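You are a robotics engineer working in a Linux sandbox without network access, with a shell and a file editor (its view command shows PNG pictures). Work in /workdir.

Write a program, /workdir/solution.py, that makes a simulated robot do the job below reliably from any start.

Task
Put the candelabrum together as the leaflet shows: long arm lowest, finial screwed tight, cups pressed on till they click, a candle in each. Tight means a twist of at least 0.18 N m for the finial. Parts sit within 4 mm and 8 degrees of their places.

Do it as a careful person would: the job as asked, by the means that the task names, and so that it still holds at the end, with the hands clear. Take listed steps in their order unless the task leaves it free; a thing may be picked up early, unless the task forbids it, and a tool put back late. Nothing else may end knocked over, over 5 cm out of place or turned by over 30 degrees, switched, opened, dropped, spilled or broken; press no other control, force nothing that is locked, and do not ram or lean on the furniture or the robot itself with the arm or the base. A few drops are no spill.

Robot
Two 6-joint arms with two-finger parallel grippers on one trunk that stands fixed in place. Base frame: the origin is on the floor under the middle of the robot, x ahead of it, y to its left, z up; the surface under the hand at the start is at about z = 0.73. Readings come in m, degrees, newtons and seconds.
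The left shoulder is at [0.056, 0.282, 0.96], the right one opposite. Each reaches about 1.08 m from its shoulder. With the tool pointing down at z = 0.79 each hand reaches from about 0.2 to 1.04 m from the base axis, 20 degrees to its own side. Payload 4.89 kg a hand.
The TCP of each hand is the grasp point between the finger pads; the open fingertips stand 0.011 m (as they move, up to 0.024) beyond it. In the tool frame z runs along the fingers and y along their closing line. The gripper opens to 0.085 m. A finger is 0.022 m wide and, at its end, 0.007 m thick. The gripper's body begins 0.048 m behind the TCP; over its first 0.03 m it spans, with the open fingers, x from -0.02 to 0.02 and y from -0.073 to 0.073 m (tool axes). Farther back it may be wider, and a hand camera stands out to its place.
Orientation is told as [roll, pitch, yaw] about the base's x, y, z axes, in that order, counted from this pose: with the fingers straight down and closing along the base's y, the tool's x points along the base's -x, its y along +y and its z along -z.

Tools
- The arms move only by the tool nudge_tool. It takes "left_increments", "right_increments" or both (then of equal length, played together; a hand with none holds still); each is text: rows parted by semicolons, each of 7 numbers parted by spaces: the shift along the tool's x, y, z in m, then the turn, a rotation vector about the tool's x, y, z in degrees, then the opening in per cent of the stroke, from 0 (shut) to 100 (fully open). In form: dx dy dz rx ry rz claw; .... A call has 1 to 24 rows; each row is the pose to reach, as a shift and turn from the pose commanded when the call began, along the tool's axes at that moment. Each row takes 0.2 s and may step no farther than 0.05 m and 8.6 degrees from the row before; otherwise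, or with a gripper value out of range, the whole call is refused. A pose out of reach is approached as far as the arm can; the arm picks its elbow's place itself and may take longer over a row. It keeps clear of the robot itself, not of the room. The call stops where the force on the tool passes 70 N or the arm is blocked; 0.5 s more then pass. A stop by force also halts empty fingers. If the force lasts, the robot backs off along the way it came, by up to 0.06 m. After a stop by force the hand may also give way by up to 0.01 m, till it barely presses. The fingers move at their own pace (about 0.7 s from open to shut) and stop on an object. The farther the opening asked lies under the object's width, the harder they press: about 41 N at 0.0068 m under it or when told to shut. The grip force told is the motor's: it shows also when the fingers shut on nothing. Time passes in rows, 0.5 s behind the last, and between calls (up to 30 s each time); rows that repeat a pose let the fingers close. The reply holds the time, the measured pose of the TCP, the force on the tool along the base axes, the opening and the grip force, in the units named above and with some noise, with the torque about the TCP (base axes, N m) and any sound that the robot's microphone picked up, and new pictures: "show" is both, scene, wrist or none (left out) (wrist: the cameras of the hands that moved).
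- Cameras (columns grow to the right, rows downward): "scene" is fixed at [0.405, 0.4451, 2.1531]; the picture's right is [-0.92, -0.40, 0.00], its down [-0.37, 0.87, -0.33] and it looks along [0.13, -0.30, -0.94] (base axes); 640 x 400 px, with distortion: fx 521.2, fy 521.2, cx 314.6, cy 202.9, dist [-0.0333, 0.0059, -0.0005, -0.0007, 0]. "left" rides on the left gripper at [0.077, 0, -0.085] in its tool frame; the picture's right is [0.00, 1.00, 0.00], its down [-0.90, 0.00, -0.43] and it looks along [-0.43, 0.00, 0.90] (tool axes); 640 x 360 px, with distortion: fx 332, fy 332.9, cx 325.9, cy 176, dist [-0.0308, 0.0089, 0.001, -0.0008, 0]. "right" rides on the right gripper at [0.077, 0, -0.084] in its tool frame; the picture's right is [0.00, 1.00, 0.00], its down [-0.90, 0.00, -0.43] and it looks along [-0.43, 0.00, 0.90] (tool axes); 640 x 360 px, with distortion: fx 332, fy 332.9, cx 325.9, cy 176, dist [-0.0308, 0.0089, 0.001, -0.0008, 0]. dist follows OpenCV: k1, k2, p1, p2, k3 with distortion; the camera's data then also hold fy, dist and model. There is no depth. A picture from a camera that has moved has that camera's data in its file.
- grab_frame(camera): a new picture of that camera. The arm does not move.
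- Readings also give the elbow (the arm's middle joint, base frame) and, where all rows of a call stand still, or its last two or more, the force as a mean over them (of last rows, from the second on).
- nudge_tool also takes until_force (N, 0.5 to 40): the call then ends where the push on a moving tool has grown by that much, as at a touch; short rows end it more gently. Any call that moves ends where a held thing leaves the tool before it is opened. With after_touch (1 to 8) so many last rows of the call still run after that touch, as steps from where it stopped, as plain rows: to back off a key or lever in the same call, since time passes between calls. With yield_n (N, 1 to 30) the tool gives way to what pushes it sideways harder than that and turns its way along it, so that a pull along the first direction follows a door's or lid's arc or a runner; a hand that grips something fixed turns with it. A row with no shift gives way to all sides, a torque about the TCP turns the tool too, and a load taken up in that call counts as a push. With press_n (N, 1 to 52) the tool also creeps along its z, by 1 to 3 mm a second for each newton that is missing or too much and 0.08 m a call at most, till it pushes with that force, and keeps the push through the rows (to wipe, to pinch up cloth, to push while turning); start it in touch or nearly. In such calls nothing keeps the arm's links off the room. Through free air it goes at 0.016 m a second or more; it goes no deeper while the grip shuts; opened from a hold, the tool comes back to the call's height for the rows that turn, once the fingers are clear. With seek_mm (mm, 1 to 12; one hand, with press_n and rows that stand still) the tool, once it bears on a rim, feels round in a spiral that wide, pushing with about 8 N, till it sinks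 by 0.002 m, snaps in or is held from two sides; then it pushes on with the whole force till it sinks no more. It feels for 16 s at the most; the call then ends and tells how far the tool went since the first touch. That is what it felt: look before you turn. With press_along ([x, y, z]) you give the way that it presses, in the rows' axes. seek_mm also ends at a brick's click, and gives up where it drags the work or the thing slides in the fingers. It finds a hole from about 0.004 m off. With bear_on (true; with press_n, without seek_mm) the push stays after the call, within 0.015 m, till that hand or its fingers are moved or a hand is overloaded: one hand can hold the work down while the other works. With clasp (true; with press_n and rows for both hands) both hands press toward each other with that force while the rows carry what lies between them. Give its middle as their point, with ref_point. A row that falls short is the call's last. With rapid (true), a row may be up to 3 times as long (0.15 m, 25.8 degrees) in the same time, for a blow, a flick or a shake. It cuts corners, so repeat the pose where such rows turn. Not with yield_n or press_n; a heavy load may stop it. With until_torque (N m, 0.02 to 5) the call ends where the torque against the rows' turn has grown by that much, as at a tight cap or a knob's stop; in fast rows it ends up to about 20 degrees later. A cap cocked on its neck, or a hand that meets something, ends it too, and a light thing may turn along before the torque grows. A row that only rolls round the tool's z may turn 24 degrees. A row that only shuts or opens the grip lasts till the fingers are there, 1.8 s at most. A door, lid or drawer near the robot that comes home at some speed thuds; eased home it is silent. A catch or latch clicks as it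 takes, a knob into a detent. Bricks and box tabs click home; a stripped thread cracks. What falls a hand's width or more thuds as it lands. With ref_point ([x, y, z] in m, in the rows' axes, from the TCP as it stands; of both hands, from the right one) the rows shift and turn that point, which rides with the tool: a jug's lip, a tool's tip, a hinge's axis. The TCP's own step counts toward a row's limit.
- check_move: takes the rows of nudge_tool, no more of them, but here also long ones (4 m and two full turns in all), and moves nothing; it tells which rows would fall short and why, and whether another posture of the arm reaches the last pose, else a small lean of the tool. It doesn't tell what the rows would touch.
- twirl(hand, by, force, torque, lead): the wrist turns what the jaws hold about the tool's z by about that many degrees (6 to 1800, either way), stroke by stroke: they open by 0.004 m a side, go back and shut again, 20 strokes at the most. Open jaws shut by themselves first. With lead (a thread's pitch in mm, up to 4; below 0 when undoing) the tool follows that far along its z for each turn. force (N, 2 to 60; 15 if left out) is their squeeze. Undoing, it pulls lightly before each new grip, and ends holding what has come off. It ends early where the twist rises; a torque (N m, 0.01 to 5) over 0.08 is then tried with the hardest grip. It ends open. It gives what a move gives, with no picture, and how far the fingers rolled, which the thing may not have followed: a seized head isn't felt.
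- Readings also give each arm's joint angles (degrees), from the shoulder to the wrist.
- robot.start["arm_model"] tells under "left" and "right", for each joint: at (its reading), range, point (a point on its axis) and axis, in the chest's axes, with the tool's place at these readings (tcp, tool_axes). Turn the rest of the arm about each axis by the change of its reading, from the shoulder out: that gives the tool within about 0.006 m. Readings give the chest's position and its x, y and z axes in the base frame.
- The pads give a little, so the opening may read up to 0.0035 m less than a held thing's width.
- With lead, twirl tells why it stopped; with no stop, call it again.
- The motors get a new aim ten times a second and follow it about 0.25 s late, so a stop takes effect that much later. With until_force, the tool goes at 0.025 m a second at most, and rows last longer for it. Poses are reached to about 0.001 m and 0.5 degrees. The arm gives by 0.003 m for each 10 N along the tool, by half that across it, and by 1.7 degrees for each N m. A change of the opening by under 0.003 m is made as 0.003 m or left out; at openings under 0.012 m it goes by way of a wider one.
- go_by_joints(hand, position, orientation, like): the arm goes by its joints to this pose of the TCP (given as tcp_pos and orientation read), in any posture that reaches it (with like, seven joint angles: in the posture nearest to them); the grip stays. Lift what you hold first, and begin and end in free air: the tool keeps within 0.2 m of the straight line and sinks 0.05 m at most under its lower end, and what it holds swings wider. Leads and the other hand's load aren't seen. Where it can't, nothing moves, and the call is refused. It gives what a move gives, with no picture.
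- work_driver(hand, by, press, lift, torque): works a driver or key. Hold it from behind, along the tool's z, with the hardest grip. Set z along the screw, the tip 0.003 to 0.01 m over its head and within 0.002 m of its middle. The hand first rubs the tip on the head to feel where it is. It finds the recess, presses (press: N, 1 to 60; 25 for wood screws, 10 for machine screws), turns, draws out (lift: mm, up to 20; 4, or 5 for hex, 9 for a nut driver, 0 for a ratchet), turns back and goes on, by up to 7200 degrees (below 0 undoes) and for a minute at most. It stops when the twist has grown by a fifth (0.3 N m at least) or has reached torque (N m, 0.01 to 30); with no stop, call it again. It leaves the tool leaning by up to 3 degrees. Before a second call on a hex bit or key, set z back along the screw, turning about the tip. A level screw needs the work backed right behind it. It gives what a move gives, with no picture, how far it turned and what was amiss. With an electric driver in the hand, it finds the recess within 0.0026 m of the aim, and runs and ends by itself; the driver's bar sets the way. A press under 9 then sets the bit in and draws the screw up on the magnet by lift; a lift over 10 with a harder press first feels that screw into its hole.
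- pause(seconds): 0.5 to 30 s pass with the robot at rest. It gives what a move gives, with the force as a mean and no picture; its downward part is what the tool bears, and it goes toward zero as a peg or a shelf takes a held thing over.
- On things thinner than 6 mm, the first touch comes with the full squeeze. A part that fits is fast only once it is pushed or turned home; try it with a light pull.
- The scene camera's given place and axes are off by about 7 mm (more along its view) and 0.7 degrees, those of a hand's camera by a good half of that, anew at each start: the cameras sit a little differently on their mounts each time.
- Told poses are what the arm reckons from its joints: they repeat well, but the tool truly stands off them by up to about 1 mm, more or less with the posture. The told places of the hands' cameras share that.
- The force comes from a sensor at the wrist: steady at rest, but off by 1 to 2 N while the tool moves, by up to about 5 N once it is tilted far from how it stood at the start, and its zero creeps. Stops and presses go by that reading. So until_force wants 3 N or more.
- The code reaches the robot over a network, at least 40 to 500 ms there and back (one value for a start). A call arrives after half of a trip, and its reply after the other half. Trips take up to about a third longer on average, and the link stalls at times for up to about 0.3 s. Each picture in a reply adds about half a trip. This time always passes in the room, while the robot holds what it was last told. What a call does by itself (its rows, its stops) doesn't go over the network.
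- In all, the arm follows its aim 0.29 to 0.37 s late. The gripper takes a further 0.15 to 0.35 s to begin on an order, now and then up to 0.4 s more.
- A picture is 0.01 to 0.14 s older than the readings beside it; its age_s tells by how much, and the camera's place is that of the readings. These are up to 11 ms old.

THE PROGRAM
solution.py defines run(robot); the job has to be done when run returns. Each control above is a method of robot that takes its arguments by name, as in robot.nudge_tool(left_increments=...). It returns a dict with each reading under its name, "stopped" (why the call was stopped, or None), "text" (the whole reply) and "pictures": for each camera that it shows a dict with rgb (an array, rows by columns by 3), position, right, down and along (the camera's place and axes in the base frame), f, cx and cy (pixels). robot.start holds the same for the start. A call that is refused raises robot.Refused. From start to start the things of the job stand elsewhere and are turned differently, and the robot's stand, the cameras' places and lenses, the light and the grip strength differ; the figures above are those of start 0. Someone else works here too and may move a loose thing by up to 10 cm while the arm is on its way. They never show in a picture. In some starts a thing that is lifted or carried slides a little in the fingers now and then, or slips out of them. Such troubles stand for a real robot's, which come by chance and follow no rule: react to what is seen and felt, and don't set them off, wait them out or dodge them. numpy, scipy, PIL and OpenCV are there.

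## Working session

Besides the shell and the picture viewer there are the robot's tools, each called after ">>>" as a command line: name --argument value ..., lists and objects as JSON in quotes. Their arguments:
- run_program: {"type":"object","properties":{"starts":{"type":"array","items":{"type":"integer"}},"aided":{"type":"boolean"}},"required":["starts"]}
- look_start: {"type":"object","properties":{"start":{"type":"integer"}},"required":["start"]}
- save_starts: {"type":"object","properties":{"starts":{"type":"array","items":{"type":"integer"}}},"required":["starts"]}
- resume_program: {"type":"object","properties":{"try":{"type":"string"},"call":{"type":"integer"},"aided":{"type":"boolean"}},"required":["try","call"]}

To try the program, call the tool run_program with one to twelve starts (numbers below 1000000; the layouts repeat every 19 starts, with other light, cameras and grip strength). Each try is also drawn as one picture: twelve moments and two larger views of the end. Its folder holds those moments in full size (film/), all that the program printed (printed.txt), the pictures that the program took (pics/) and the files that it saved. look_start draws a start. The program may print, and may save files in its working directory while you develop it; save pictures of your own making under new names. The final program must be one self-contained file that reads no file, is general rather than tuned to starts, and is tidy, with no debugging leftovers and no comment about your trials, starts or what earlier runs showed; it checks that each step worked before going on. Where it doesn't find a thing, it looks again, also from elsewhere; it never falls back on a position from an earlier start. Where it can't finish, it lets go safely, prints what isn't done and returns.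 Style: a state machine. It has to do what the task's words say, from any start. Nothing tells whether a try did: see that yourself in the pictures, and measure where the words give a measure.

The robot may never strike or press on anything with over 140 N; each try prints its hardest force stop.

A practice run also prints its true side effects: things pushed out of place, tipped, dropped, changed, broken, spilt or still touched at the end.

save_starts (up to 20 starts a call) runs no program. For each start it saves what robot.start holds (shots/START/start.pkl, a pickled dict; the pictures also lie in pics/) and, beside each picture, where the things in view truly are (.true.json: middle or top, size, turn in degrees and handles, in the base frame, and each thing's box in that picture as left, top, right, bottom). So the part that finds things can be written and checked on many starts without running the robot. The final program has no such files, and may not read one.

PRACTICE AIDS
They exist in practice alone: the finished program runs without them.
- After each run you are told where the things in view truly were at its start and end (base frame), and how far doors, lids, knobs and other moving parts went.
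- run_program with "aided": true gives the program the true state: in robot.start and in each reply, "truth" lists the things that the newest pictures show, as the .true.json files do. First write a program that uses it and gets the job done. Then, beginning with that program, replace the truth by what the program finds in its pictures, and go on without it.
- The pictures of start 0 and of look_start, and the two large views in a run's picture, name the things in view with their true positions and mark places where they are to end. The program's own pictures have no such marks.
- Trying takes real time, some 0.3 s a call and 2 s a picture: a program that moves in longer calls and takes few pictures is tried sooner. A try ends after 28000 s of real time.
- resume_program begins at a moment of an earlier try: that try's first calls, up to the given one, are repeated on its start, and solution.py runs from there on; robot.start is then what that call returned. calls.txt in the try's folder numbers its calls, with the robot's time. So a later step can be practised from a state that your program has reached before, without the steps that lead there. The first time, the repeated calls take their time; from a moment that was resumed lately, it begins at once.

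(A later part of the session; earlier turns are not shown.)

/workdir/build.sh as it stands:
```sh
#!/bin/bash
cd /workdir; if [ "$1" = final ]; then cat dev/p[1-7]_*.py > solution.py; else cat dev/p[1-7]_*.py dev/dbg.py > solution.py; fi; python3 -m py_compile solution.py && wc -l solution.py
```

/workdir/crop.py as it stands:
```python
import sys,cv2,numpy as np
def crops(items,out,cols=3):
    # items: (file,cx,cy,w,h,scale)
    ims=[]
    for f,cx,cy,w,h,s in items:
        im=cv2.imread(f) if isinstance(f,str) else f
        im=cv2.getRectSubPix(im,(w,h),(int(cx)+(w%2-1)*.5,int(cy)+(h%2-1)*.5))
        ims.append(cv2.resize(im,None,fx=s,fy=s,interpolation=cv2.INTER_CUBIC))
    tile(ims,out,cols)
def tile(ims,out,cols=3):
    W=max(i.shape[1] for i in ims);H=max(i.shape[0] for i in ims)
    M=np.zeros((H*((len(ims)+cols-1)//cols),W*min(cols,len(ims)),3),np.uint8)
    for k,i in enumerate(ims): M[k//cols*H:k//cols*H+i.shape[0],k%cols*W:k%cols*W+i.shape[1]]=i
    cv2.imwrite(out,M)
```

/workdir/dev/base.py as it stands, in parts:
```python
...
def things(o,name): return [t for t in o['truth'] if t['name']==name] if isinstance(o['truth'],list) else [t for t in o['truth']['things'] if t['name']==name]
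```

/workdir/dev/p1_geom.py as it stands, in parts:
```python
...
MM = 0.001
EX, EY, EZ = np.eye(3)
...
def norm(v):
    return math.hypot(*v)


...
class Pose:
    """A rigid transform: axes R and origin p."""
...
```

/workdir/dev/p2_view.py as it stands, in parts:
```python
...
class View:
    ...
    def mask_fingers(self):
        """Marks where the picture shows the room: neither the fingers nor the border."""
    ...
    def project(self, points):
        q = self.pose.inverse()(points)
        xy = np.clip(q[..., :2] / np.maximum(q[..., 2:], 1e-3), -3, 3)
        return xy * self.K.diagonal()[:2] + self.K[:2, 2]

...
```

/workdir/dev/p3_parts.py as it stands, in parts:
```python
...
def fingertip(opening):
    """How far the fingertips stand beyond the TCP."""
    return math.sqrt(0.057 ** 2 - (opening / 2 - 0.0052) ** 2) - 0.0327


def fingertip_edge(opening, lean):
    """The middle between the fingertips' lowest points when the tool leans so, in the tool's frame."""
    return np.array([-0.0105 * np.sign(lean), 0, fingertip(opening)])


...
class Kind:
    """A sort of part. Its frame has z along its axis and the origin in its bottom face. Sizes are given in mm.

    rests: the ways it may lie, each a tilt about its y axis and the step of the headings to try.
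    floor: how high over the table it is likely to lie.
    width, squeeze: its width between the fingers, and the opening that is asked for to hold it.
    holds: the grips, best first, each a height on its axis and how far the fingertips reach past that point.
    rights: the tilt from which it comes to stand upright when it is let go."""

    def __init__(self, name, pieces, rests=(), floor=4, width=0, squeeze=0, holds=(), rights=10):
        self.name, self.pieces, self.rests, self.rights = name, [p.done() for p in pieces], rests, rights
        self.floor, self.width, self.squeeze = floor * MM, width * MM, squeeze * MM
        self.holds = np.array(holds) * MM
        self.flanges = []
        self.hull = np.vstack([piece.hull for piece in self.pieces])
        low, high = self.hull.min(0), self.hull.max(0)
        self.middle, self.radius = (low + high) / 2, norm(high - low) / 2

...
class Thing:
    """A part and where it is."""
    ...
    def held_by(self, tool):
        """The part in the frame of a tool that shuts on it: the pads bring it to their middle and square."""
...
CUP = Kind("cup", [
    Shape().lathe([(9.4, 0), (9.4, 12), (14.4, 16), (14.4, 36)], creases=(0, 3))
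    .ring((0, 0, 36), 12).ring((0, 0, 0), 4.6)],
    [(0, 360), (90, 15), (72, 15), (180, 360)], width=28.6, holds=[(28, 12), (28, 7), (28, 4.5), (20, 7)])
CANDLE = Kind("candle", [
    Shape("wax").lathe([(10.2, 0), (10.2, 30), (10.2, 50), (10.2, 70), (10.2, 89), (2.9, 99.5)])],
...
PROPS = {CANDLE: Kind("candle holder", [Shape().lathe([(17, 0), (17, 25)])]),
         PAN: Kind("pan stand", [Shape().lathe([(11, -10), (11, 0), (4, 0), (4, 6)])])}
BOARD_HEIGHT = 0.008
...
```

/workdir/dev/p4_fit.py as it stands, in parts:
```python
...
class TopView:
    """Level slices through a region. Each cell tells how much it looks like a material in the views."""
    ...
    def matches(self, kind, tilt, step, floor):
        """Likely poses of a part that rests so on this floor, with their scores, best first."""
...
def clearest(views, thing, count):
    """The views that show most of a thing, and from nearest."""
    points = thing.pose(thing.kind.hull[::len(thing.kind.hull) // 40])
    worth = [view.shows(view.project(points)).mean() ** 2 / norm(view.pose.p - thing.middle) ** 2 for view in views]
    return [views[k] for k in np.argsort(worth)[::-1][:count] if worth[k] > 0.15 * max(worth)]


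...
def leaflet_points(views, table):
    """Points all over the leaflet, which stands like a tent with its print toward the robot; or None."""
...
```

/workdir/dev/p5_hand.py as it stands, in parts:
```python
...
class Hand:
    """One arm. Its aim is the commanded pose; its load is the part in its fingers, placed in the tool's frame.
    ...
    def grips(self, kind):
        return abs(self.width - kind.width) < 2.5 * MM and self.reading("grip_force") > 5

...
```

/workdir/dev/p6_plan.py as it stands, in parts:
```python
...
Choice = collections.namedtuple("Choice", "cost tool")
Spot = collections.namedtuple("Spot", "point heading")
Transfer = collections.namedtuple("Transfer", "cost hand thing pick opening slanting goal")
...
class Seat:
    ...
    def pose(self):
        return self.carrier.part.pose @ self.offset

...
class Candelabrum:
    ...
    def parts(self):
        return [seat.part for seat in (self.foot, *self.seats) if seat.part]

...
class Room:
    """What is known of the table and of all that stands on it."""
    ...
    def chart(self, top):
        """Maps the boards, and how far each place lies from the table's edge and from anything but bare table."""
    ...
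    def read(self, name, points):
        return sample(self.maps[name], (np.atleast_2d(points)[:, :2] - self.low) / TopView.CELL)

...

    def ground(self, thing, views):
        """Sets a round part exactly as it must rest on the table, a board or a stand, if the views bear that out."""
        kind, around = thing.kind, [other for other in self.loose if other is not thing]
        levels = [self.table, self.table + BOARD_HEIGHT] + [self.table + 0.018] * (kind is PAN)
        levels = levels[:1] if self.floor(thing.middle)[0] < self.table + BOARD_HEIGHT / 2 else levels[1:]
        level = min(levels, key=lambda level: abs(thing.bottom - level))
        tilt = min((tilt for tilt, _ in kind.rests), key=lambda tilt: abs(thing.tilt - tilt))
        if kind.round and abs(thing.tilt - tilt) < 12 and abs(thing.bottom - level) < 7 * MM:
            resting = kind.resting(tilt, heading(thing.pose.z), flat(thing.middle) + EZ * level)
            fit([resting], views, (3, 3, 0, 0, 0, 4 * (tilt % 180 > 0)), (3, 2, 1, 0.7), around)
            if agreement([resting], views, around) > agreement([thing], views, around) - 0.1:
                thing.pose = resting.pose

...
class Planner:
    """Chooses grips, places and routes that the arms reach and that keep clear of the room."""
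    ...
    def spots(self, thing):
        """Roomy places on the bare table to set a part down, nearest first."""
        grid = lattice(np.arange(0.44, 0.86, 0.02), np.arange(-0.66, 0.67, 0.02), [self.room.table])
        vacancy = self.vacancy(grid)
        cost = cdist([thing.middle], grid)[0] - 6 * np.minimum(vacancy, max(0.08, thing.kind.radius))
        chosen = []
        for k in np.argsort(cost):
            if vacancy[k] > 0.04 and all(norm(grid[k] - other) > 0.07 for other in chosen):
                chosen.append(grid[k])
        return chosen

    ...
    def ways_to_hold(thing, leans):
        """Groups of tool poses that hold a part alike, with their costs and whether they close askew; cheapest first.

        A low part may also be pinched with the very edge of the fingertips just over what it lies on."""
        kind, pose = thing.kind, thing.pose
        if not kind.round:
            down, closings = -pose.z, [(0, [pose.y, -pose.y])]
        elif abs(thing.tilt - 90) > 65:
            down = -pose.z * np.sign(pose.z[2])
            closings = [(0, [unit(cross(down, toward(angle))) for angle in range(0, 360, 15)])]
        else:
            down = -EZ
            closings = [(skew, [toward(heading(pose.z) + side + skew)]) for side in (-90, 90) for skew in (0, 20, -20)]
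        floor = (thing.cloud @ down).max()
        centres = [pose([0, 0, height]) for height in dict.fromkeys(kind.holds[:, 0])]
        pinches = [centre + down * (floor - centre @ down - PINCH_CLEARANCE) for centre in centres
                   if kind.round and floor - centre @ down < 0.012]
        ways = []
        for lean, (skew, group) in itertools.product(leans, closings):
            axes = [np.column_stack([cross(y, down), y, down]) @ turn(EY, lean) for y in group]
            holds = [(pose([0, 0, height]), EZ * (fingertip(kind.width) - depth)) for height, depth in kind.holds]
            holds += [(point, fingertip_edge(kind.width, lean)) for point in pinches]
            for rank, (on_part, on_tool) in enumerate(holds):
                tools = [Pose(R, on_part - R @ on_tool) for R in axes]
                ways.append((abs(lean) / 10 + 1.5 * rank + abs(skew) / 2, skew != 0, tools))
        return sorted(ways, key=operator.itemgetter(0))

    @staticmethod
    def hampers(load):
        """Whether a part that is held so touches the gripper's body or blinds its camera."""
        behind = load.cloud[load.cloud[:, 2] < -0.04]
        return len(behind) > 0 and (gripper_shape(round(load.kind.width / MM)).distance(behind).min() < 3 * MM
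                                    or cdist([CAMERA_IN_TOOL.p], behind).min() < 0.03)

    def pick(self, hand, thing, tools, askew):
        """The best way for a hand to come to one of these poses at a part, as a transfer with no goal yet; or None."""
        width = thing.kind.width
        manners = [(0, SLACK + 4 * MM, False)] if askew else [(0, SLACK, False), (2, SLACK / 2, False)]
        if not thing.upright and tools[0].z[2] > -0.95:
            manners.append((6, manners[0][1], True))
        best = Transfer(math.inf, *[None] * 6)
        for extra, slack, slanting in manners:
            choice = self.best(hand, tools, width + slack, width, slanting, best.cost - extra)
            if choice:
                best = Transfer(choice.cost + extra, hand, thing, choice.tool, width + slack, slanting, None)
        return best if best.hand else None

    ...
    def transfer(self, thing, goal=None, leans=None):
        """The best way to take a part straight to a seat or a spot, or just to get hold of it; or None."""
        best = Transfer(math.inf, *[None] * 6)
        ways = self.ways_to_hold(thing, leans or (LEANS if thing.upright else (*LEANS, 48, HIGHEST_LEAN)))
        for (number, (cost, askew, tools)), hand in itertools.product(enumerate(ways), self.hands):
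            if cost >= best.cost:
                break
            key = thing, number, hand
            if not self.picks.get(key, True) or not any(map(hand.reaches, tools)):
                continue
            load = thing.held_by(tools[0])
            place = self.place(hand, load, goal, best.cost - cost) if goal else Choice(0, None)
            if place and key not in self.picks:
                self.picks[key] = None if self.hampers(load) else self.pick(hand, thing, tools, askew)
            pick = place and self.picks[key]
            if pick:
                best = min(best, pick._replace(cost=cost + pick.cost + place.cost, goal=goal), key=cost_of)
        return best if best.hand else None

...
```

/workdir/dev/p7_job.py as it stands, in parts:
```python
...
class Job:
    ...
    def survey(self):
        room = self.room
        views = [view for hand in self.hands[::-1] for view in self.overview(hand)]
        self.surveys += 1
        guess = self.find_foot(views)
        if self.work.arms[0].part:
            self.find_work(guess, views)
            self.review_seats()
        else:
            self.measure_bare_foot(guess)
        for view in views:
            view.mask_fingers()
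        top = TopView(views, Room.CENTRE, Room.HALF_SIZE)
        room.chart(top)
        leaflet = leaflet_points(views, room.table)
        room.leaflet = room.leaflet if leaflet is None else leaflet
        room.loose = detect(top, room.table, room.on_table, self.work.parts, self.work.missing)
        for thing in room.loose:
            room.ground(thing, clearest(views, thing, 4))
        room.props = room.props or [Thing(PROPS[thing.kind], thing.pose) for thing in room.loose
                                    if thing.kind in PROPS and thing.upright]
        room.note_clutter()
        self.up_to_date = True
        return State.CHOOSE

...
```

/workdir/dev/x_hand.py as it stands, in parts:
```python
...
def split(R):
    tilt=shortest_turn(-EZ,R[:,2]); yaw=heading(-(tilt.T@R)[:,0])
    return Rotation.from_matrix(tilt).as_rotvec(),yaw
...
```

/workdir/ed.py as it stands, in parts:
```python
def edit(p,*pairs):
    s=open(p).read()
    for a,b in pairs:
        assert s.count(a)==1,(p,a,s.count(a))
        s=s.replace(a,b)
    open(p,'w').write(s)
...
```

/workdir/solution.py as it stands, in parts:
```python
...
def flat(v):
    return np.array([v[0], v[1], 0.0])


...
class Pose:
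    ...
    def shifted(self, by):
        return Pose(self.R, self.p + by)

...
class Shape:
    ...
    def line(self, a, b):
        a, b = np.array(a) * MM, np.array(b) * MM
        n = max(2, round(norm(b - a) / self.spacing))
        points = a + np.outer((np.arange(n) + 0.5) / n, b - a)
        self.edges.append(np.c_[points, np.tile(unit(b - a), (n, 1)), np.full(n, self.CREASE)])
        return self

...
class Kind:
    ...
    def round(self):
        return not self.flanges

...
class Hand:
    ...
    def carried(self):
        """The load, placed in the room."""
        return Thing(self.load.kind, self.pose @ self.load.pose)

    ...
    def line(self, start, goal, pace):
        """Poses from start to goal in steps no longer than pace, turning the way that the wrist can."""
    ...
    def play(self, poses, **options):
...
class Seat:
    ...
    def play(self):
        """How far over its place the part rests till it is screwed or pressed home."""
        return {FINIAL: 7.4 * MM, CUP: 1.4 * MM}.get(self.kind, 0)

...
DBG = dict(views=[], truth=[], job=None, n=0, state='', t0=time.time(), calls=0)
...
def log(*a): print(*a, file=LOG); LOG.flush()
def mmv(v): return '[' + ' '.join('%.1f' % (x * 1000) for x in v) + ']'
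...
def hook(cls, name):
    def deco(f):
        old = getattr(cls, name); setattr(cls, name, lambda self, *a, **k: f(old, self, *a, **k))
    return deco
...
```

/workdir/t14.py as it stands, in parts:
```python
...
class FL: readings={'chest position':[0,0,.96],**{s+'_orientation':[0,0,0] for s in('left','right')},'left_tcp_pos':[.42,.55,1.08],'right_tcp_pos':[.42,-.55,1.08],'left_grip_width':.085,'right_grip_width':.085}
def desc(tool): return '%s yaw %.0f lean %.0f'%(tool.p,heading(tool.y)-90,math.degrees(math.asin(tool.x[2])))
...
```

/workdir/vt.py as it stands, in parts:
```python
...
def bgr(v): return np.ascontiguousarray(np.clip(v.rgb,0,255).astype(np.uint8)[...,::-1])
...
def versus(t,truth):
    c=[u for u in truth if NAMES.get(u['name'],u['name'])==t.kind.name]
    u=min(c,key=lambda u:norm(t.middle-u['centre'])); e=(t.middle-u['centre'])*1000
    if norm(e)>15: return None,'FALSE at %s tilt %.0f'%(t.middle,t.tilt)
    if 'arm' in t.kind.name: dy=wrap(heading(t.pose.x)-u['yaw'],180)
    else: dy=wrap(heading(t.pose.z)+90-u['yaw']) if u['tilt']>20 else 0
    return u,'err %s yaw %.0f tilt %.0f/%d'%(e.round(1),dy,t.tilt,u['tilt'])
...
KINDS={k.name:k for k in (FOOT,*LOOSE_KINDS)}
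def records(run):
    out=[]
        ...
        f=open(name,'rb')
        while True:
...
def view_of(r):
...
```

```bash
cd /workdir && f(){ echo "=== $1 $2"; grep -vE "shows|follow|press " runs/027_start$1/log.txt | grep -B${3:-6} -A${4:-0} -E "TROUBLE #$2 " | cut -c1-175; }; f 324 304; f 324 838 5; f 330 681 22 22| grep -vE "seen (cup|candle)"; f 330 924 5; f 330 1318 5; f 342 480 7; f 348 249 5;  grep -E "found" runs/027_start342/log.txt | cut -c1-400
```

```text
=== 324 304
APPROACH #277 t=427 cpu=85
   v58 seen finial 0.68 [561.5 -501.1 751.1] tilt 0 err [-0.4 -0.2 0.9] tilt 0/0 -> err [-0.5 -0.1 1.1] tilt 0/0
   v59 load same 0.00 score 0.76 moved [-0.2 -0.0 -0.1] 0.0 deg err [0.5 -0.6 0.3] tilt 0/0
CARRY #301 t=457 cpu=87
   v60 load same 1.00 score 0.76 moved [0.0 0.0 0.0] 0.0 deg err [0.5 -0.3 1.2] tilt 0/0
   >> #304 nudge_tool ['heard: thud', 'stopped in row 4 (right hand): the held thing left the tool; the commanded pose is now the measured one']
!! TROUBLE #304 v61 CARRY the finial slipped out of the right hand
=== 324 838
PLAN cup tilt 90 right cost 12.2 [428.4 -520.8 753.7] yaw -120 lean 58   -> ('[560.0 -500.0 730.6]', None)
APPROACH #819 t=1354 cpu=170
   v143 seen cup 0.85 [440.1 -500.3 745.0] tilt 90 err [-0.7 -1.0 -0.2] tilt 91/90 -> err [-0.9 -1.3 1.0] tilt 90/90
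   v144 load same 0.00 score 0.79 moved [-0.0 -0.1 0.0] 0.0 deg err [-1.0 -1.2 1.0] tilt 90/90
   >> #838 nudge_tool ['stopped in row 6 (right hand): the held thing left the tool; the commanded pose is now the measured one']
!! TROUBLE #838 v145 GRASP the cup slipped out of the right hand
=== 330 681
   v112 load same 0.00 score 0.67 moved [-0.2 -0.0 -0.2] 0.0 deg err [-0.5 0.2 0.2] tilt 161/164
CARRY #604 t=1215 cpu=155
   v113 load same 0.81 score 0.67 moved [0.0 0.0 0.0] 0.0 deg err [-0.4 0.3 -0.6] tilt 161/164
SET_DOWN #610 t=1226 cpu=156
   v114 load same 0.73 score 0.67 moved [0.0 0.0 0.0] 0.0 deg err [-0.1 0.1 -0.4] tilt 94/98
   touch above goal 7.2 lat [-0.4 0.1] [0.5, -1.4, 1.6]
PLAN drip pan tilt 0 left cost 4.0 [516.6 578.3 753.2] yaw 30 lean 0   -> seat [522.1 201.8 834.0]
APPROACH #621 t=1243 cpu=156
   v116 seen drip pan 0.75 [497.6 564.9 731.3] tilt 6 err [0.6 0.9 -1.7] tilt 6/0 -> err [0.6 0.9 -1.7] tilt 6/0
PLAN drip pan tilt 150 left cost 55.3 [508.7 249.2 762.7] yaw -83 lean -12   -> ('[780.0 420.0 730.6]', None)
APPROACH #630 t=1254 cpu=161
   v118 seen drip pan 0.87 [499.7 238.4 745.1] tilt 18 err [-0.3 -0.6 0.1] tilt 18/18 -> err [-0.3 -0.6 0.1] tilt 18/18
PLAN drip pan tilt 18 left cost 9.0 [497.8 231.8 765.5] yaw -45 lean -16   -> seat [522.1 201.8 834.0]
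APPROACH #638 t=1271 cpu=166
   v120 seen drip pan 0.87 [500.0 238.5 744.7] tilt 17 err [0.0 -0.5 -0.3] tilt 17/18 -> err [0.0 -0.5 -0.3] tilt 17/18
   v121 load same 0.00 score 0.94 moved [-0.6 -0.1 -0.1] 0.1 deg err [0.5 -0.6 -0.0] tilt 17/18
CARRY #659 t=1307 cpu=167
   v122 load same 0.89 score 0.94 moved [0.0 0.0 0.0] 0.0 deg err [0.3 -0.6 0.1] tilt 17/18
INSERT #664 t=1314 cpu=167
   v123 load same 0.76 score 0.94 moved [0.0 0.0 0.0] 0.0 deg err [0.1 -0.3 -0.6] tilt 0/1
   v124 load same 0.75 score 0.94 moved [0.0 0.0 0.0] 0.0 deg err [0.5 -0.7 -0.7] tilt 0/1
   touch above goal 4.6 lat [0.5 0.2] [0.5, -1.0, 0.0]
!! TROUBLE #681 v126 CHOOSE no drip pan can be got at
RECOVER #681 t=1338 cpu=171
SURVEY #684 t=1346 cpu=171
   v139 seen drip pan 0.83 [496.1 563.9 734.1] tilt 0 err [-0.9 -0.5 1.6] tilt 2/0 -> err [-0.9 -0.1 1.1] tilt 0/0
   found [('cup', 0.91, 90), ('cup', 0.9, 90), ('drip pan', 0.83, 0), ('cup', 0.78, 90), ('cup', 0.76, 90), ('candle', 0.75, 0), ('candle', 0.74, 0), ('candle', 0.71, 0), ('ca
PLAN drip pan tilt 0 left cost 3.8 [496.1 563.9 753.2] yaw 30 lean 0   -> seat [467.8 88.9 858.1]
APPROACH #766 t=1484 cpu=194
   v149 seen drip pan 0.81 [496.7 563.9 734.1] tilt 0 err [1.1 0.9 -2.6] tilt 4/0 -> err [-0.3 -0.1 1.1] tilt 0/0
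   v150 load same 0.00 score 0.80 moved [-0.6 0.1 0.1] 0.1 deg err [0.4 -0.0 -0.0] tilt 0/0
CARRY #789 t=1539 cpu=196
   v151 load same 0.93 score 0.80 moved [0.0 0.0 0.0] 0.0 deg err [0.3 0.8 0.3] tilt 0/0
INSERT #793 t=1547 cpu=196
   v152 load same 0.90 score 0.80 moved [0.0 0.0 0.0] 0.0 deg err [0.7 -0.3 0.7] tilt 0/1
   v153 load same 0.92 score 0.80 moved [0.0 0.0 0.0] 0.0 deg err [0.7 -0.1 0.1] tilt 0/1
   touch above goal 15.2 lat [0.1 -0.4] [0.5, -0.9, 0.4]
=== 330 924
PLAN cup tilt 90 right cost 12.7 [631.4 -155.4 761.8] yaw 61 lean 58   -> ('[620.0 -380.0 730.6]', None)
APPROACH #899 t=1709 cpu=208
   v168 seen cup 0.73 [620.3 -175.9 753.0] tilt 90 err [0.2 -0.1 -0.6] tilt 91/90 -> err [0.3 0.1 -0.0] tilt 90/90
   v169 load same 0.00 score 0.72 moved [-0.2 0.0 -0.1] 0.1 deg err [0.4 0.3 0.8] tilt 90/90
   >> #924 nudge_tool ['stopped in row 3 (right hand): the held thing left the tool; the commanded pose is now the measured one']
!! TROUBLE #924 v170 GRASP the cup slipped out of the right hand
=== 330 1318
PLAN cup tilt 0 left cost 1.1 [780.2 440.3 770.2] yaw 15 lean 0   -> seat [468.3 89.0 860.5]
APPROACH #1297 t=2425 cpu=305
   v234 seen cup 0.75 [780.0 439.8 748.6] tilt 0 err [-0.3 -0.3 1.2] tilt 0/0 -> err [0.0 -0.2 0.6] tilt 0/0
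   v235 load same 0.00 score 0.86 moved [0.2 -0.0 -0.3] 0.0 deg err [-0.2 0.1 0.9] tilt 0/0
   >> #1318 nudge_tool ['stopped in row 3 (left hand): the held thing left the tool; the commanded pose is now the measured one']
!! TROUBLE #1318 v236 GRASP the cup slipped out of the left hand
=== 342 480
PLAN finial tilt 0 right cost 1.6 [560.3 -520.1 757.2] yaw -30 lean 0   -> seat [762.9 26.7 826.5]
APPROACH #455 t=757 cpu=156
   v98 seen finial 0.63 [560.7 -519.3 750.1] tilt 0 err [0.7 -0.3 0.1] tilt 1/0 -> err [0.7 -0.3 0.1] tilt 0/0
   v99 load same 0.00 score 0.73 moved [-0.2 0.2 -0.2] 0.1 deg err [-0.0 -0.2 -0.7] tilt 0/0
CARRY #477 t=786 cpu=157
   v100 load same 1.00 score 0.73 moved [0.0 0.0 0.0] 0.0 deg err [0.4 0.1 -0.7] tilt 0/0
   >> #480 nudge_tool ['heard: thud', 'stopped in row 3 (right hand): the held thing left the tool; the commanded pose is now the measured one']
!! TROUBLE #480 v101 CARRY the finial slipped out of the right hand
=== 348 249
   v50 load same 0.68 score 0.74 moved [0.0 0.0 0.0] 0.0 deg err [0.5 0.2 0.3] tilt 0/1 yaw -0.0
   touch above goal 5.2 lat [-0.3 -0.3] [-0.2, 0.0, -1.4]
PLAN finial tilt 90 right cost 27.0 [568.1 -321.7 764.6] yaw 47 lean 12   -> ('[560.0 -500.0 730.1]', 270)
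APPROACH #227 t=349 cpu=91
   v53 seen finial 0.73 [563.5 -327.5 752.2] tilt 90 err [0.5 0.6 0.6] tilt 88/90 -> err [0.5 0.5 1.2] tilt 90/90
!! TROUBLE #249 v54 GRASP the fingers shut to 0 mm, which is not the finial's width
   found [('drip pan', 0.91, 0), ('drip pan', 0.91, 0), ('drip pan', 0.88, 0), ('cup', 0.87, 90), ('finial', 0.87, 113), ('cup', 0.86, 90), ('drip pan', 0.86, 0), ('cup', 0.8, 90), ('short arm', 0.73, 1), ('candle', 0.7, 0), ('long arm', 0.7, 1), ('candle', 0.69, 0), ('candle', 0.68, 0), ('candle', 0.66, 0), ('cup', 0.62, 72)] table 0.7296 [762.7 26.3 729.6]
   found [('drip pan', 0.91, 0), ('drip pan', 0.91, 0), ('drip pan', 0.9, 0), ('drip pan', 0.89, 0), ('cup', 0.88, 90), ('cup', 0.88, 90), ('finial', 0.84, 113), ('cup', 0.83, 90), ('cup', 0.8, 90), ('candle', 0.72, 0), ('candle', 0.7, 0), ('candle', 0.68, 0), ('candle', 0.64, 0)] table 0.7296 [762.9 26.7 728.5]
   found [('drip pan', 0.9, 0), ('drip pan', 0.89, 0), ('cup', 0.89, 90), ('finial', 0.87, 113), ('cup', 0.86, 90), ('drip pan', 0.85, 0), ('drip pan', 0.82, 0), ('cup', 0.78, 90), ('candle', 0.72, 0), ('candle', 0.71, 0), ('candle', 0.71, 0), ('candle', 0.68, 0)] table 0.7296 [763.0 26.6 728.2]
   found [('cup', 0.81, 90), ('candle', 0.69, 0), ('candle', 0.69, 0), ('candle', 0.67, 0), ('candle', 0.64, 0)] table 0.7296 [762.7 26.6 728.6]
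   found [('candle', 0.72, 0), ('candle', 0.68, 0), ('candle', 0.68, 0), ('candle', 0.62, 0)] table 0.7296 [667.5 0.7 728.7]
   found [('candle', 0.72, 0), ('candle', 0.7, 0), ('candle', 0.7, 0), ('candle', 0.67, 90)] table 0.7296 [667.7 0.7 728.9]
   found [('candle', 0.7, 90)] table 0.7296 [686.5 68.6 729.0]
```

```bash
cd /workdir && cat > t18.py <<'EOF'
from vt import *
ims=[]
def best(R,lo,hi,c,k=2,half=0.11):
    V=[view_of(r) for r in R[lo:hi]]; t=Thing(CUP,Pose(p=c)); out=[]
    for v in clearest(V,t,k):
        q=v.project(np.array([c]))[0]; im=cv2.getRectSubPix(bgr(v),(220,170),(float(q[0]),float(q[1]))); out.append(cv2.resize(im,None,fx=2,fy=2,interpolation=cv2.INTER_CUBIC))
    return out
ims+=best(records('027_start327'),173,191,[.67,-.392,.753],3)
R=records('027_start344'); ims+=best(R,253,277,[.672,-.066,.806],3); print([u for u in R[272]['truth'] if u['name']=='dinner candle' and u['tilt']>5])
tile(ims,'v/t18.png',3)
EOF
OMP_NUM_THREADS=1 python3 t18.py
```

```text
[]
```

View /workdir/v/t18.png

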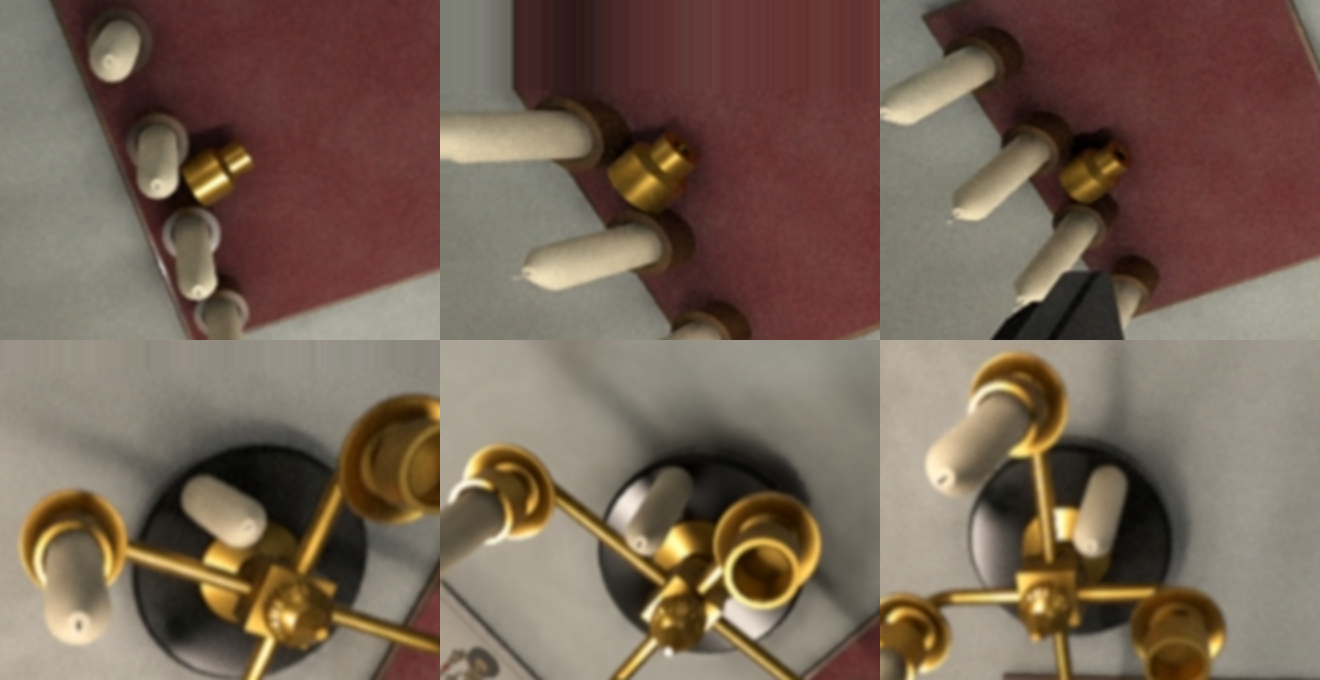

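```bash
cd /workdir && sed -n '/^class TopView/,$p' dev/p4_fit.py; for f in runs/02[14]_*/log.txt; do grep -B1 "slipped" $f | grep -o "row [0-9]*\|GRASP.*\|CARRY.*\|INSERT.*\|SET_DOWN.*" | tr '\n' ' '; done
```

```text
class TopView:
    """Level slices through a region. Each cell tells how much it looks like a material in the views."""

    CELL, LAYER = 2 * MM, 4 * MM

    def __init__(self, views, centre, half_size):
        self.views, self.low = views, np.array(centre[:2]) - half_size
        self.size = tuple(np.ceil(2 * np.array(half_size) / self.CELL).astype(int))
        pixels = [lattice(np.arange(view.size[1]), np.arange(view.size[0]))[:, ::-1] for view in views]
        self.weights = [(np.maximum(-view.rays(px)[:, 2], 0) ** 3).reshape(view.free.shape).astype(np.float32)
                        * view.free for view, px in zip(views, pixels)]
        self.slices = {}

    def slice(self, material, layer):
        if (material, layer) not in self.slices:
            total = np.zeros((*self.size[::-1], 2), np.float32)
            for view, weight in zip(self.views, self.weights):
                origin = np.r_[self.low, layer * self.LAYER] - view.pose.p
                warp = view.K @ view.pose.R.T @ np.column_stack([self.CELL * EX, self.CELL * EY, origin])
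                total += cv2.warpPerspective(cv2.merge([view.maps[material] * weight, weight]), warp, self.size,
                                             flags=cv2.INTER_LINEAR | cv2.WARP_INVERSE_MAP)
            self.slices[material, layer] = total[..., 0] / (total[..., 1] + 0.02) / 255
        return self.slices[material, layer]

    def mean(self, material, places, probes):
        """The mean, for each place (x, y), over the probes (shift in x and y, height)."""
        total = np.zeros(len(places))
        layers = np.round(probes[:, 2] / self.LAYER).astype(int)
        for layer in set(layers):
            cells = (places[:, None] + probes[layers == layer, :2] - self.low) / self.CELL
            total += sample(self.slice(material, layer), cells).sum(1)
        return total / len(probes)

    def ring_means(self, material, height, inner, outer):
        """The mean over a level ring of these radii (mm) round each cell."""
        steps = np.arange(-outer, outer + 1, self.CELL / MM)
        radii = np.hypot(*np.meshgrid(steps, steps))
        ring = ((inner <= radii) & (radii <= outer)).astype(np.float32)
        return cv2.filter2D(self.slice(material, round(height / self.LAYER)), -1, ring / ring.sum())

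    def foot(self, table):
        """Where a brass stem stands on a black disc with lighter ground all round; or None."""
        disc = (self.ring_means("black", table + 0.024, 36, 58) - self.ring_means("felt", table + 0.008, 36, 58)
                - self.ring_means("black", table + 0.012, 76, 90))
        scores = np.minimum(2 * disc, self.ring_means("brass", table + 0.032, 0, 26)) + disc
        cell = np.array(np.unravel_index(scores.argmax(), scores.shape))[::-1]
        place = Pose(p=np.r_[self.low + cell * self.CELL, table])
        return Thing(FOOT, place, scores.max()) if scores.max() > 0.6 else None

    def matches(self, kind, tilt, step, floor):
        """Likely poses of a part that rests so on this floor, with their scores, best first."""
        shape, rest = kind.pieces[0], turn(EY, tilt)
        middle = rest @ kind.middle
        lift = EZ * (floor - (kind.hull @ rest.T)[:, 2].min()) - flat(middle)
        points, across, outline = shape.seen_from(rest.T @ (middle + 10 * EZ))
        some = np.flatnonzero(outline)[::max(1, outline.sum() // 50)]
        inner, outer = ((points[some] + across[some] * by * MM) @ rest.T + lift for by in (-2.5, 3.5))
        core = inner[np.argsort(np.linalg.norm(inner[:, :2], axis=1))[:6]]
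        layer = self.slice(shape.colour, round(core[:, 2].mean() / self.LAYER))
        reach = 2 * round(norm(core[0, :2]) / self.CELL) + 1
        near = cv2.blur(layer, (reach + 2, reach + 2)) > 0.25
        places = np.argwhere(near)[:, ::-1] * self.CELL + self.low
        if not len(places):
            return []
        yaws = range(0, 360, step)
        scores = np.array([self.mean(shape.colour, places, inner @ turn(EZ, yaw).T)
                           - self.mean(shape.colour, places, outer @ turn(EZ, yaw).T) for yaw in yaws])
        found = []
        while len(found) < 12 and scores.max() > 0.25:
            k, at = np.unravel_index(scores.argmax(), scores.shape)
            spin = turn(EZ, yaws[k])
            found.append(Thing(kind, Pose(spin @ rest, spin @ lift + flat(places[at])), scores[k, at]))
            alike = np.abs(wrap(np.array(yaws) - yaws[k])) < 60
            scores[np.ix_(alike, np.linalg.norm(places - places[at], axis=1) < 0.7 * kind.radius)] = 0
        return found


def shank_heading(foot, views):
    """The heading of the square shank's faces that lays its edges best on those in the views."""
    yaws = np.arange(45, 135, 1.0)
    scores = np.zeros(len(yaws))
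    for view in views:
        seen = Thing(FOOT, foot.pose)
        fit([seen], [view], (1.5, 1.5, 0.3, 0, 0, 0), (1.5, 1), focus=foot.pose([0, 0, 80 * MM]))
        for k, yaw in enumerate(yaws):
            contour = Contour(SHANK, Pose(turn(EZ, yaw), seen.pose.p), view)
            sides = [sample(view.rgb, contour.pixels + by * contour.normals) for by in (-0.8, 0.8)]
            slope = np.linalg.norm(sides[0] - sides[1], axis=1)
            scores[k] += (slope / (slope + 25)).sum() / (len(slope) + 4)
    return float(yaws[np.argmax(gaussian_filter1d(scores, 2, mode="wrap"))])


def clearest(views, thing, count):
    """The views that show most of a thing, and from nearest."""
    points = thing.pose(thing.kind.hull[::len(thing.kind.hull) // 40])
    worth = [view.shows(view.project(points)).mean() ** 2 / norm(view.pose.p - thing.middle) ** 2 for view in views]
    return [views[k] for k in np.argsort(worth)[::-1][:count] if worth[k] > 0.15 * max(worth)]


def overlap(a, b):
    """Whether two things claim the same space."""
    if norm(a.middle - b.middle) > a.kind.radius + b.kind.radius:
        return False
    small, large = sorted((a, b), key=lambda thing: thing.kind.radius)
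    return (large.kind.distance(large.pose.inverse()(small.cloud)) < MM).mean() > 0.1


def refine(thing, views, around):
    """Fits a loose part to the views that show it best and gives it its score."""
    best = clearest(views, thing, 4)
    fit([thing], best, (5, 5, 6, 8, 8, 8), (6, 4, 3, 2, 1.5, 1), around)
    thing.score = agreement([thing], best, around)


def detect(top, table, wanted, known, stock, expected=()):
    """The loose parts that the views show at wanted places, apart from the known things and no more than in stock."""
    def merit(thing):
        floating = max(thing.bottom - table - thing.kind.floor - BOARD_HEIGHT, 0)
        return thing.score - min(10 * floating, 0.15) + 0.04 * (thing in expected)

    candidates = list(expected)
    for kind in stock:
        guesses = [thing for tilt, step in kind.rests for thing in top.matches(kind, tilt, step, table + kind.floor)]
        for thing in guesses:
            rivals = [other.score for other in guesses if norm(other.middle - thing.middle) < kind.radius]
            taken = any(overlap(thing, other) for other in known)
            if wanted(thing.middle) and thing.score > 0.55 * max(rivals) and not taken:
                candidates.append(thing)
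    for thing in candidates:
        refine(thing, top.views, known)
    found = []
    for thing in sorted(candidates, key=merit, reverse=True):
        plausible = merit(thing) > SEEN and wanted(thing.middle) and thing.bottom > table - 8 * MM
        in_stock = sum(other.kind is thing.kind for other in found) < stock[thing.kind]
        if plausible and in_stock and not any(overlap(thing, other) for other in (*known, *found)):
            found.append(thing)
    return found


def raised_points(views, table):
    """Points of pattern that stand well above the table, triangulated from pairs of views."""
    sift, matcher = cv2.SIFT_create(1000, contrastThreshold=0.025), cv2.BFMatcher()
    features = []
    for view in views:
        grey = cv2.normalize(view.rgb.mean(2), None, 0, 255, cv2.NORM_MINMAX, cv2.CV_8U)
        keys, codes = sift.detectAndCompute(grey, view.free.astype(np.uint8))
        if len(keys) > 1:
            features.append((view.pose.p, view.rays([key.pt for key in keys]), codes))
    found = [np.zeros((0, 3))]
    for (a, rays_a, codes_a), (b, rays_b, codes_b) in itertools.combinations(features, 2):
        if not 0.05 < norm(a - b) < 0.35:
            continue
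        pairs = [(m.queryIdx, m.trainIdx) for m, second in matcher.knnMatch(codes_a, codes_b, k=2)
                 if m.distance < 0.85 * second.distance]
        u, v = rays_a[[i for i, _ in pairs]], rays_b[[j for _, j in pairs]]
        normal = np.cross(u, v)
        size = np.linalg.norm(normal, axis=1) + 1e-9
        depth = (np.cross(b - a, v) * normal).sum(1) / size ** 2
        points = a + u * depth[:, None]
        found.append(points[(np.abs(normal @ (b - a)) < 2 * MM * size) & (size > 0.1) & (depth > 0.12)
                            & (points[:, 2] > table + 0.02)])
    return np.vstack(found)


def leaflet_points(views, table):
    """Points all over the leaflet, which stands like a tent with its print toward the robot; or None."""
    points = raised_points(views, table)
    if len(points) < 12:
        return None
    chosen = np.zeros(len(points), bool)
    for a, b, c in points[np.random.default_rng(0).integers(len(points), size=(600, 3))]:
        normal = unit(np.cross(b - a, c - a))
        near = np.abs((points - a) @ normal) < 3 * MM
        if 0.1 < abs(normal[2]) < 0.8 and near.sum() > chosen.sum():
            chosen = near
    if chosen.sum() < 12:
        return None
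    centre = np.median(points[chosen], axis=0)
    points = points[chosen & (np.linalg.norm(points - centre, axis=1) < 0.3)]
    centre = points.mean(0)
    normal = np.linalg.svd(points - centre, full_matrices=False)[2][2]
    along, slope = unit(np.cross(normal, EZ)), flat(normal) * -normal[2] / norm(flat(normal)) ** 2
    corner = centre + (table - centre[2]) * (slope + EZ) - along * LEAFLET_WIDTH / 2
    corner += along * np.percentile((points - centre) @ along, [2, 98]).mean()
    shifts = np.arange(-0.06, 0.06, MM)
    evidence = np.zeros(len(shifts))
    for view, side in itertools.product(views, (0, LEAFLET_WIDTH)):
        line = corner + np.outer(np.arange(0.01, 0.12, 0.005), slope + EZ)
        pixels = view.project(line[:, None] + np.outer(shifts + side, along))
        light = np.log(sample(view.rgb, pixels).mean(2) + 10)
        evidence += (np.minimum(np.abs(np.gradient(light, axis=1)), 0.04) * view.shows(pixels)).sum(0)
    corner += along * shifts[np.argmax(gaussian_filter1d(evidence, 2))]
    s, h = lattice(np.linspace(0, LEAFLET_WIDTH, 43), np.arange(0, LEAFLET_HEIGHT, 0.01)).T
    base = corner + np.outer(s, along) + np.outer(h, EZ)
    return np.vstack([base + np.outer(h, slope), base + np.outer(2 * LEAFLET_HEIGHT - h, slope)])
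row 3 GRASP the finial slipped out of the right hand row 6 GRASP the finial slipped out of the right hand row 9 CARRY the drip pan slipped out of the right hand row 5 CARRY the drip pan slipped out of the left hand row 6 GRASP the cup slipped out of the left hand row 6 CARRY the finial slipped out of the right hand 
```

```bash
cd /workdir && grep -n "SEEN" dev/p*.py | head -3 && python3 - <<'EOF'
from ed import *
edit('dev/p3_parts.py',
("    holds: the grips, best first, each a height on its axis and how far the fingertips reach past that point.\n",
 "    holds: the grips, best first, each a height on its axis, how far the fingertips reach past that point and,\n        where it is another, the width there.\n"),
("        self.holds = np.array(holds) * MM\n","        self.holds = np.array([(*hold, width)[:3] for hold in holds]) * MM\n"),
("""    [(0, 360), (90, 15), (72, 15), (180, 360)], width=28.6, holds=[(28, 12), (28, 7), (28, 4.5), (20, 7)])""",
 """    [(0, 360), (90, 15), (72, 15), (180, 360)], width=28.6,
    holds=[(28, 12), (28, 7), (28, 4.5), (20, 7), (-2, 6, 18.8)])"""))
edit('dev/p5_hand.py',
("return abs(self.width - kind.width) < 2.5 * MM and","return np.abs(self.width - kind.holds[:, 2]).min() < 2.5 * MM and"))
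edit('dev/p6_plan.py',
('''Spot = collections''','''Hold = collections.namedtuple("Hold", "cost tools width askew")
Spot = collections'''),
('''        """Groups of tool poses that hold a part alike, with their costs and whether they close askew; cheapest first.
''','''        """Groups of tool poses that hold a part alike, cheapest first.
'''),
('''        centres = [pose([0, 0, height]) for height in dict.fromkeys(kind.holds[:, 0])]
''','''        full_width = kind.holds[kind.holds[:, 2] == kind.width]
        centres = [pose([0, 0, height]) for height in dict.fromkeys(full_width[:, 0])]
'''),
('''            holds = [(pose([0, 0, height]), EZ * (fingertip(kind.width) - depth)) for height, depth in kind.holds]
            holds += [(point, fingertip_edge(kind.width, lean)) for point in pinches]
            for rank, (on_part, on_tool) in enumerate(holds):
                tools = [Pose(R, on_part - R @ on_tool) for R in axes]
                ways.append((abs(lean) / 10 + 1.5 * rank + abs(skew) / 2, skew != 0, tools))
        return sorted(ways, key=operator.itemgetter(0))
''','''            holds = [(pose([0, 0, height]), EZ * (fingertip(width) - depth), width)
                     for height, depth, width in (full_width if thing.upright or abs(lean) > 40 else kind.holds)]
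            holds += [(point, fingertip_edge(kind.width, lean), kind.width) for point in pinches]
            for rank, (on_part, on_tool, width) in enumerate(holds):
                cost = abs(lean) / 10 + 1.5 * rank + abs(skew) / 2 + 10 * (width < kind.width)
                ways.append(Hold(cost, [Pose(R, on_part - R @ on_tool) for R in axes], width, skew != 0))
        return sorted(ways, key=cost_of)
'''),
('''    def pick(self, hand, thing, tools, askew):
        """The best way for a hand to come to one of these poses at a part, as a transfer with no goal yet; or None."""
        width = thing.kind.width
''','''    def pick(self, hand, thing, hold):
        """The best way for a hand to come to this hold on a part, as a transfer with no goal yet; or None."""
        _, tools, width, askew = hold
'''),
('''        for (number, (cost, askew, tools)), hand in itertools.product(enumerate(ways), self.hands):
            if cost >= best.cost:
                break
            key = thing, number, hand
            if not self.picks.get(key, True) or not any(map(hand.reaches, tools)):
                continue
            load = thing.held_by(tools[0])
            place = self.place(hand, load, goal, best.cost - cost) if goal else Choice(0, None)
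            if place and key not in self.picks:
                self.picks[key] = None if self.hampers(load) else self.pick(hand, thing, tools, askew)
            pick = place and self.picks[key]
            if pick:
                best = min(best, pick._replace(cost=cost + pick.cost + place.cost, goal=goal), key=cost_of)
''','''        for (number, hold), hand in itertools.product(enumerate(ways), self.hands):
            if hold.cost >= best.cost:
                break
            key = thing, number, hand
            if not self.picks.get(key, True) or not any(map(hand.reaches, hold.tools)):
                continue
            load = thing.held_by(hold.tools[0])
            place = self.place(hand, load, goal, best.cost - hold.cost) if goal else Choice(0, None)
            if place and key not in self.picks:
                self.picks[key] = None if self.hampers(load) else self.pick(hand, thing, hold)
            pick = place and self.picks[key]
            if pick:
                best = min(best, pick._replace(cost=hold.cost + pick.cost + place.cost, goal=goal), key=cost_of)
'''),
('''        """Roomy places on the bare table to set a part down, nearest first."""''','''        """Roomy places on the bare table to set a part down; first those near it and far from the edge."""'''),
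('''        cost = cdist([thing.middle], grid)[0] - 6 * np.minimum(vacancy, max(0.08, thing.kind.radius))
''','''        cost = (cdist([thing.middle], grid)[0] - 6 * np.minimum(vacancy, max(0.08, thing.kind.radius))
                - 2 * np.minimum(self.room.read("to edge", grid), 0.22))
'''),
('''    def ground(self, thing, views):''','''    def find_parts(self, top):
        """Finds the loose parts. Those that do not show on the table are looked for on top of other things."""
        work = self.candelabrum
        self.loose = detect(top, self.table, self.on_table, work.parts, work.missing)
        supports = cKDTree(np.vstack([thing.cloud for thing in (*work.parts, *self.loose, *self.props)]))
        for rise in (0.014, 0.028, 0.05, 0.085, 0.11):
            lacking = work.missing - collections.Counter(thing.kind for thing in self.loose)
            self.loose += detect(top, self.table, lambda point: supports.query(point)[0] < 0.05,
                                 [*work.parts, *self.loose], lacking, rise=rise)
        for thing in self.loose:
            self.ground(thing, clearest(top.views, thing, 4))

    def ground(self, thing, views):'''))
edit('dev/p4_fit.py',
('''def detect(top, table, wanted, known, stock, expected=()):
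    """The loose parts that the views show at wanted places, apart from the known things and no more than in stock."""
''','''def detect(top, table, wanted, known, stock, expected=(), rise=0.0):
    """The loose parts that the views show at wanted places, apart from the known things and no more than in stock.

    They are looked for where they are expected and so much higher than they usually lie."""
'''),
("max(thing.bottom - table - thing.kind.floor - BOARD_HEIGHT, 0)","max(thing.bottom - table - rise - thing.kind.floor - BOARD_HEIGHT, 0)"),
("""        guesses = [thing for tilt, step in kind.rests for thing in top.matches(kind, tilt, step, table + kind.floor)]
""","""        floor = table + rise + kind.floor
        guesses = [thing for tilt, step in kind.rests for thing in top.matches(kind, tilt, step, floor)]
"""))
edit('dev/p7_job.py',
('''        room.loose = detect(top, room.table, room.on_table, self.work.parts, self.work.missing)
        for thing in room.loose:
            room.ground(thing, clearest(views, thing, 4))
''','''        room.find_parts(top)
'''))
EOF
cat > t21.py <<'EOF'
# re-run a recorded survey offline: t21.py RUN FIRSTVIEW
from t14 import *
def restore(run,first):
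    R=records(run); idx=list(range(first,first+18)); V=[view_of(R[k]) for k in idx]
    after=next((r for r in R[first:] if r['state']!='SURVEY'),R[min(first+24,len(R)-1)])
    for v in V:
        m=[r for r in R if r['side']==v.side][-1]['mount']; v.camera.mount=Pose(*m); v.mask_fingers()
    room=Room(); room.table=after['table']; C=room.candelabrum
    for n,Rm,p in after['parts']:
        seat=C.foot if n=='foot' else min((s for s in C.seats if s.kind is KINDS[n] and s.carrier.part),key=lambda s:norm(s.pose.p-p)); seat.part=Thing(KINDS[n],Pose(Rm,p))
    f=next(r for r in R if r['loose']); room.props=[Thing(PROPS[t.kind],t.pose) for t in map(thing_of,f['loose']) if t.kind in PROPS]
    top=TopView(V,room.CENTRE,room.HALF_SIZE); room.chart(top); room.leaflet=leaflet_points(V,room.table)
    t0=time.time(); room.find_parts(top); truth=[u for v in V for u in v.truth]
    print(run,first,'%.0fs'%(time.time()-t0),'lack',{k.name:n for k,n in (C.missing-collections.Counter(t.kind for t in room.loose)).items()})
    return room,V,truth
if __name__=='__main__':
  for a in sys.argv[1:]:
    run,first=a.split(':'); room,V,truth=restore(run,int(first)); hands=[Hand(FL,x) for x in('left','right')]
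    for t in room.loose:
        if t.kind is CUP or len(room.loose)<3 or not versus(t,truth)[0]:
            g=Planner(room,hands,t).transfer(t); print('  ',t.kind.name,'%.2f'%t.score,t.middle,versus(t,truth)[1],g and '%.1f %s open %.0f'%(g.cost,desc(g.pick),g.opening*1000))
EOF
export OMP_NUM_THREADS=1; (python3 t21.py 027_start327:173 027_start344:253 027_start344:277 027_start328:158 >/tmp/a.txt 2>&1 & python3 t21.py 027_start342:0 027_start342:101 027_start328:180 >/tmp/b.txt 2>&1; wait); cat /tmp/a.txt /tmp/b.txt
```

```text
dev/p4_fit.py:5:SEEN = 0.46
dev/p4_fit.py:198:        plausible = merit(thing) > SEEN and wanted(thing.middle) and thing.bottom > table - 8 * MM
dev/p7_job.py:139:        if work.follow(views, self.room.table) < SEEN:
027_start327 173 11s lack {}
   cup 0.69 [ 0.67  -0.392  0.752] err [-0.5 -0.5 -0.8] yaw 180 tilt 90/90 18.4 [ 0.664 -0.369  0.77 ] yaw -77 lean -12 open 35
027_start344 253 10s lack {}
   candle 0.82 [ 0.672 -0.066  0.808] err [-0.3 -0.4  2.1] yaw 0 tilt 0/0 5.6 [ 0.672 -0.066  0.855] yaw -30 lean -0 open 36
027_start344 277 11s lack {}
   candle 0.73 [ 0.671 -0.066  0.807] err [-0.8  0.1  1.4] yaw 0 tilt 0/0 5.6 [ 0.671 -0.066  0.855] yaw -30 lean -0 open 36
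027_start328 158 31s lack {'cup': 1}
027_start342 0 42s lack {}
   cup 0.87 [ 0.842 -0.398  0.744] err [-0.4 -0.1 -1. ] yaw -0 tilt 90/90 0.9 [ 0.834 -0.405  0.756] yaw 42 lean 0 open 45
   cup 0.86 [ 0.827 -0.241  0.744] err [-0.6  0.1  0. ] yaw 0 tilt 90/90 0.7 [ 0.818 -0.238  0.756] yaw -16 lean 0 open 45
   cup 0.80 [ 0.54  -0.196  0.744] err [-0.9  0.4 -2. ] yaw 0 tilt 90/96 2.0 [ 0.531 -0.192  0.761] yaw -19 lean 0 open 45
   cup 0.62 [ 0.829 -0.122  0.744] err [-0.4 -1.8  0.1] yaw -6 tilt 72/90 1.5 [ 0.831 -0.131  0.759] yaw -78 lean 0 open 45
027_start342 101 38s lack {'cup': 1}
   cup 0.89 [ 0.828 -0.241  0.744] err [-0.4  0.3  0. ] yaw 1 tilt 90/90 0.7 [ 0.818 -0.238  0.756] yaw -15 lean 0 open 45
   cup 0.86 [ 0.842 -0.398  0.744] err [-0.4  0.1 -1. ] yaw -1 tilt 90/90 0.9 [ 0.834 -0.404  0.756] yaw 41 lean 0 open 45
   cup 0.78 [ 0.541 -0.196  0.744] err [-0.2  0.4 -2. ] yaw -1 tilt 90/96 2.0 [ 0.531 -0.192  0.761] yaw -20 lean 0 open 45
027_start328 180 27s lack {'cup': 1}
```

```bash
cd /workdir && cat > dev/e19.py <<'EOF'

RNG = np.random.default_rng()
def _some(n, k):
    h = np.zeros(n); h[RNG.choice(n, k, replace=False)] = RNG.uniform(0.03, 0.14, k); return list(h.round(3))
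LIFTS = {'candle': _some(5, 3), 'drip pan': _some(4, 1), ['long arm', 'short arm'][int(RNG.integers(2))]: _some(1, 1)}
log('LIFTS', LIFTS)
@hook(Job, 'grasp')
def _(old, self):
    h = (LIFTS.get(self.transfer.thing.kind.name) or [0]).pop(0)
    DBG['lift'] = h and self.transfer.pick.p[2] + h
    return old(self)
@hook(Hand, 'go')
def _(old, self, goal, pace, **k):
    z = DBG.get('lift')
    if z and self.load and DBG['state'] in ('GRASP', 'CARRY') and (goal.p[2] > z or norm(flat(goal.p - self.aim.p)) > 0.08):
        poses = self.line(self.aim, goal, pace); n = sum(p.p[2] < z - 0.02 for p in poses) * (goal.p[2] > z); DBG['lift'] = 0
        if n: old(self, poses[n - 1], pace)
        log('   FORCED DROP at', mmv(self.carried.middle)); self.opening = self.width + 0.006
        self.play([p.shifted(np.r_[RNG.normal(0, 0.002, 2), 0]) for p in poses[n:n + 3]])
    return old(self, goal, pace, **k)
EOF
./build.sh; cat dev/e19.py >> solution.py; python3 -m py_compile solution.py; OMP_NUM_THREADS=1 timeout 500 python3 t14.py 101 105
```

```text
2212 solution.py
101 31s loL:6 shL:9 fiRl:28 fiRu:13 fiR:1 drR:1 drL:1 drL:1 drL:1 cuRu:14 cuR:1 cuRu:13 cuR:1 cuRu:13 cuR:1 cuRl:22 cuRu:13 cuR:1 caR:1 caR:1 caR:1 caR:1
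105 29s loL:4 shR:4 fiRl:19 fiRu:13 fiR:1 drR:1 drL:1 drL:1 drL:1 cuRu:13 cuR:1 cuRu:14 cuR:1 cuRu:12 cuR:1 cuRl:18 cuRu:12 cuR:1 caR:1 caR:1 caR:1 caR:1
```

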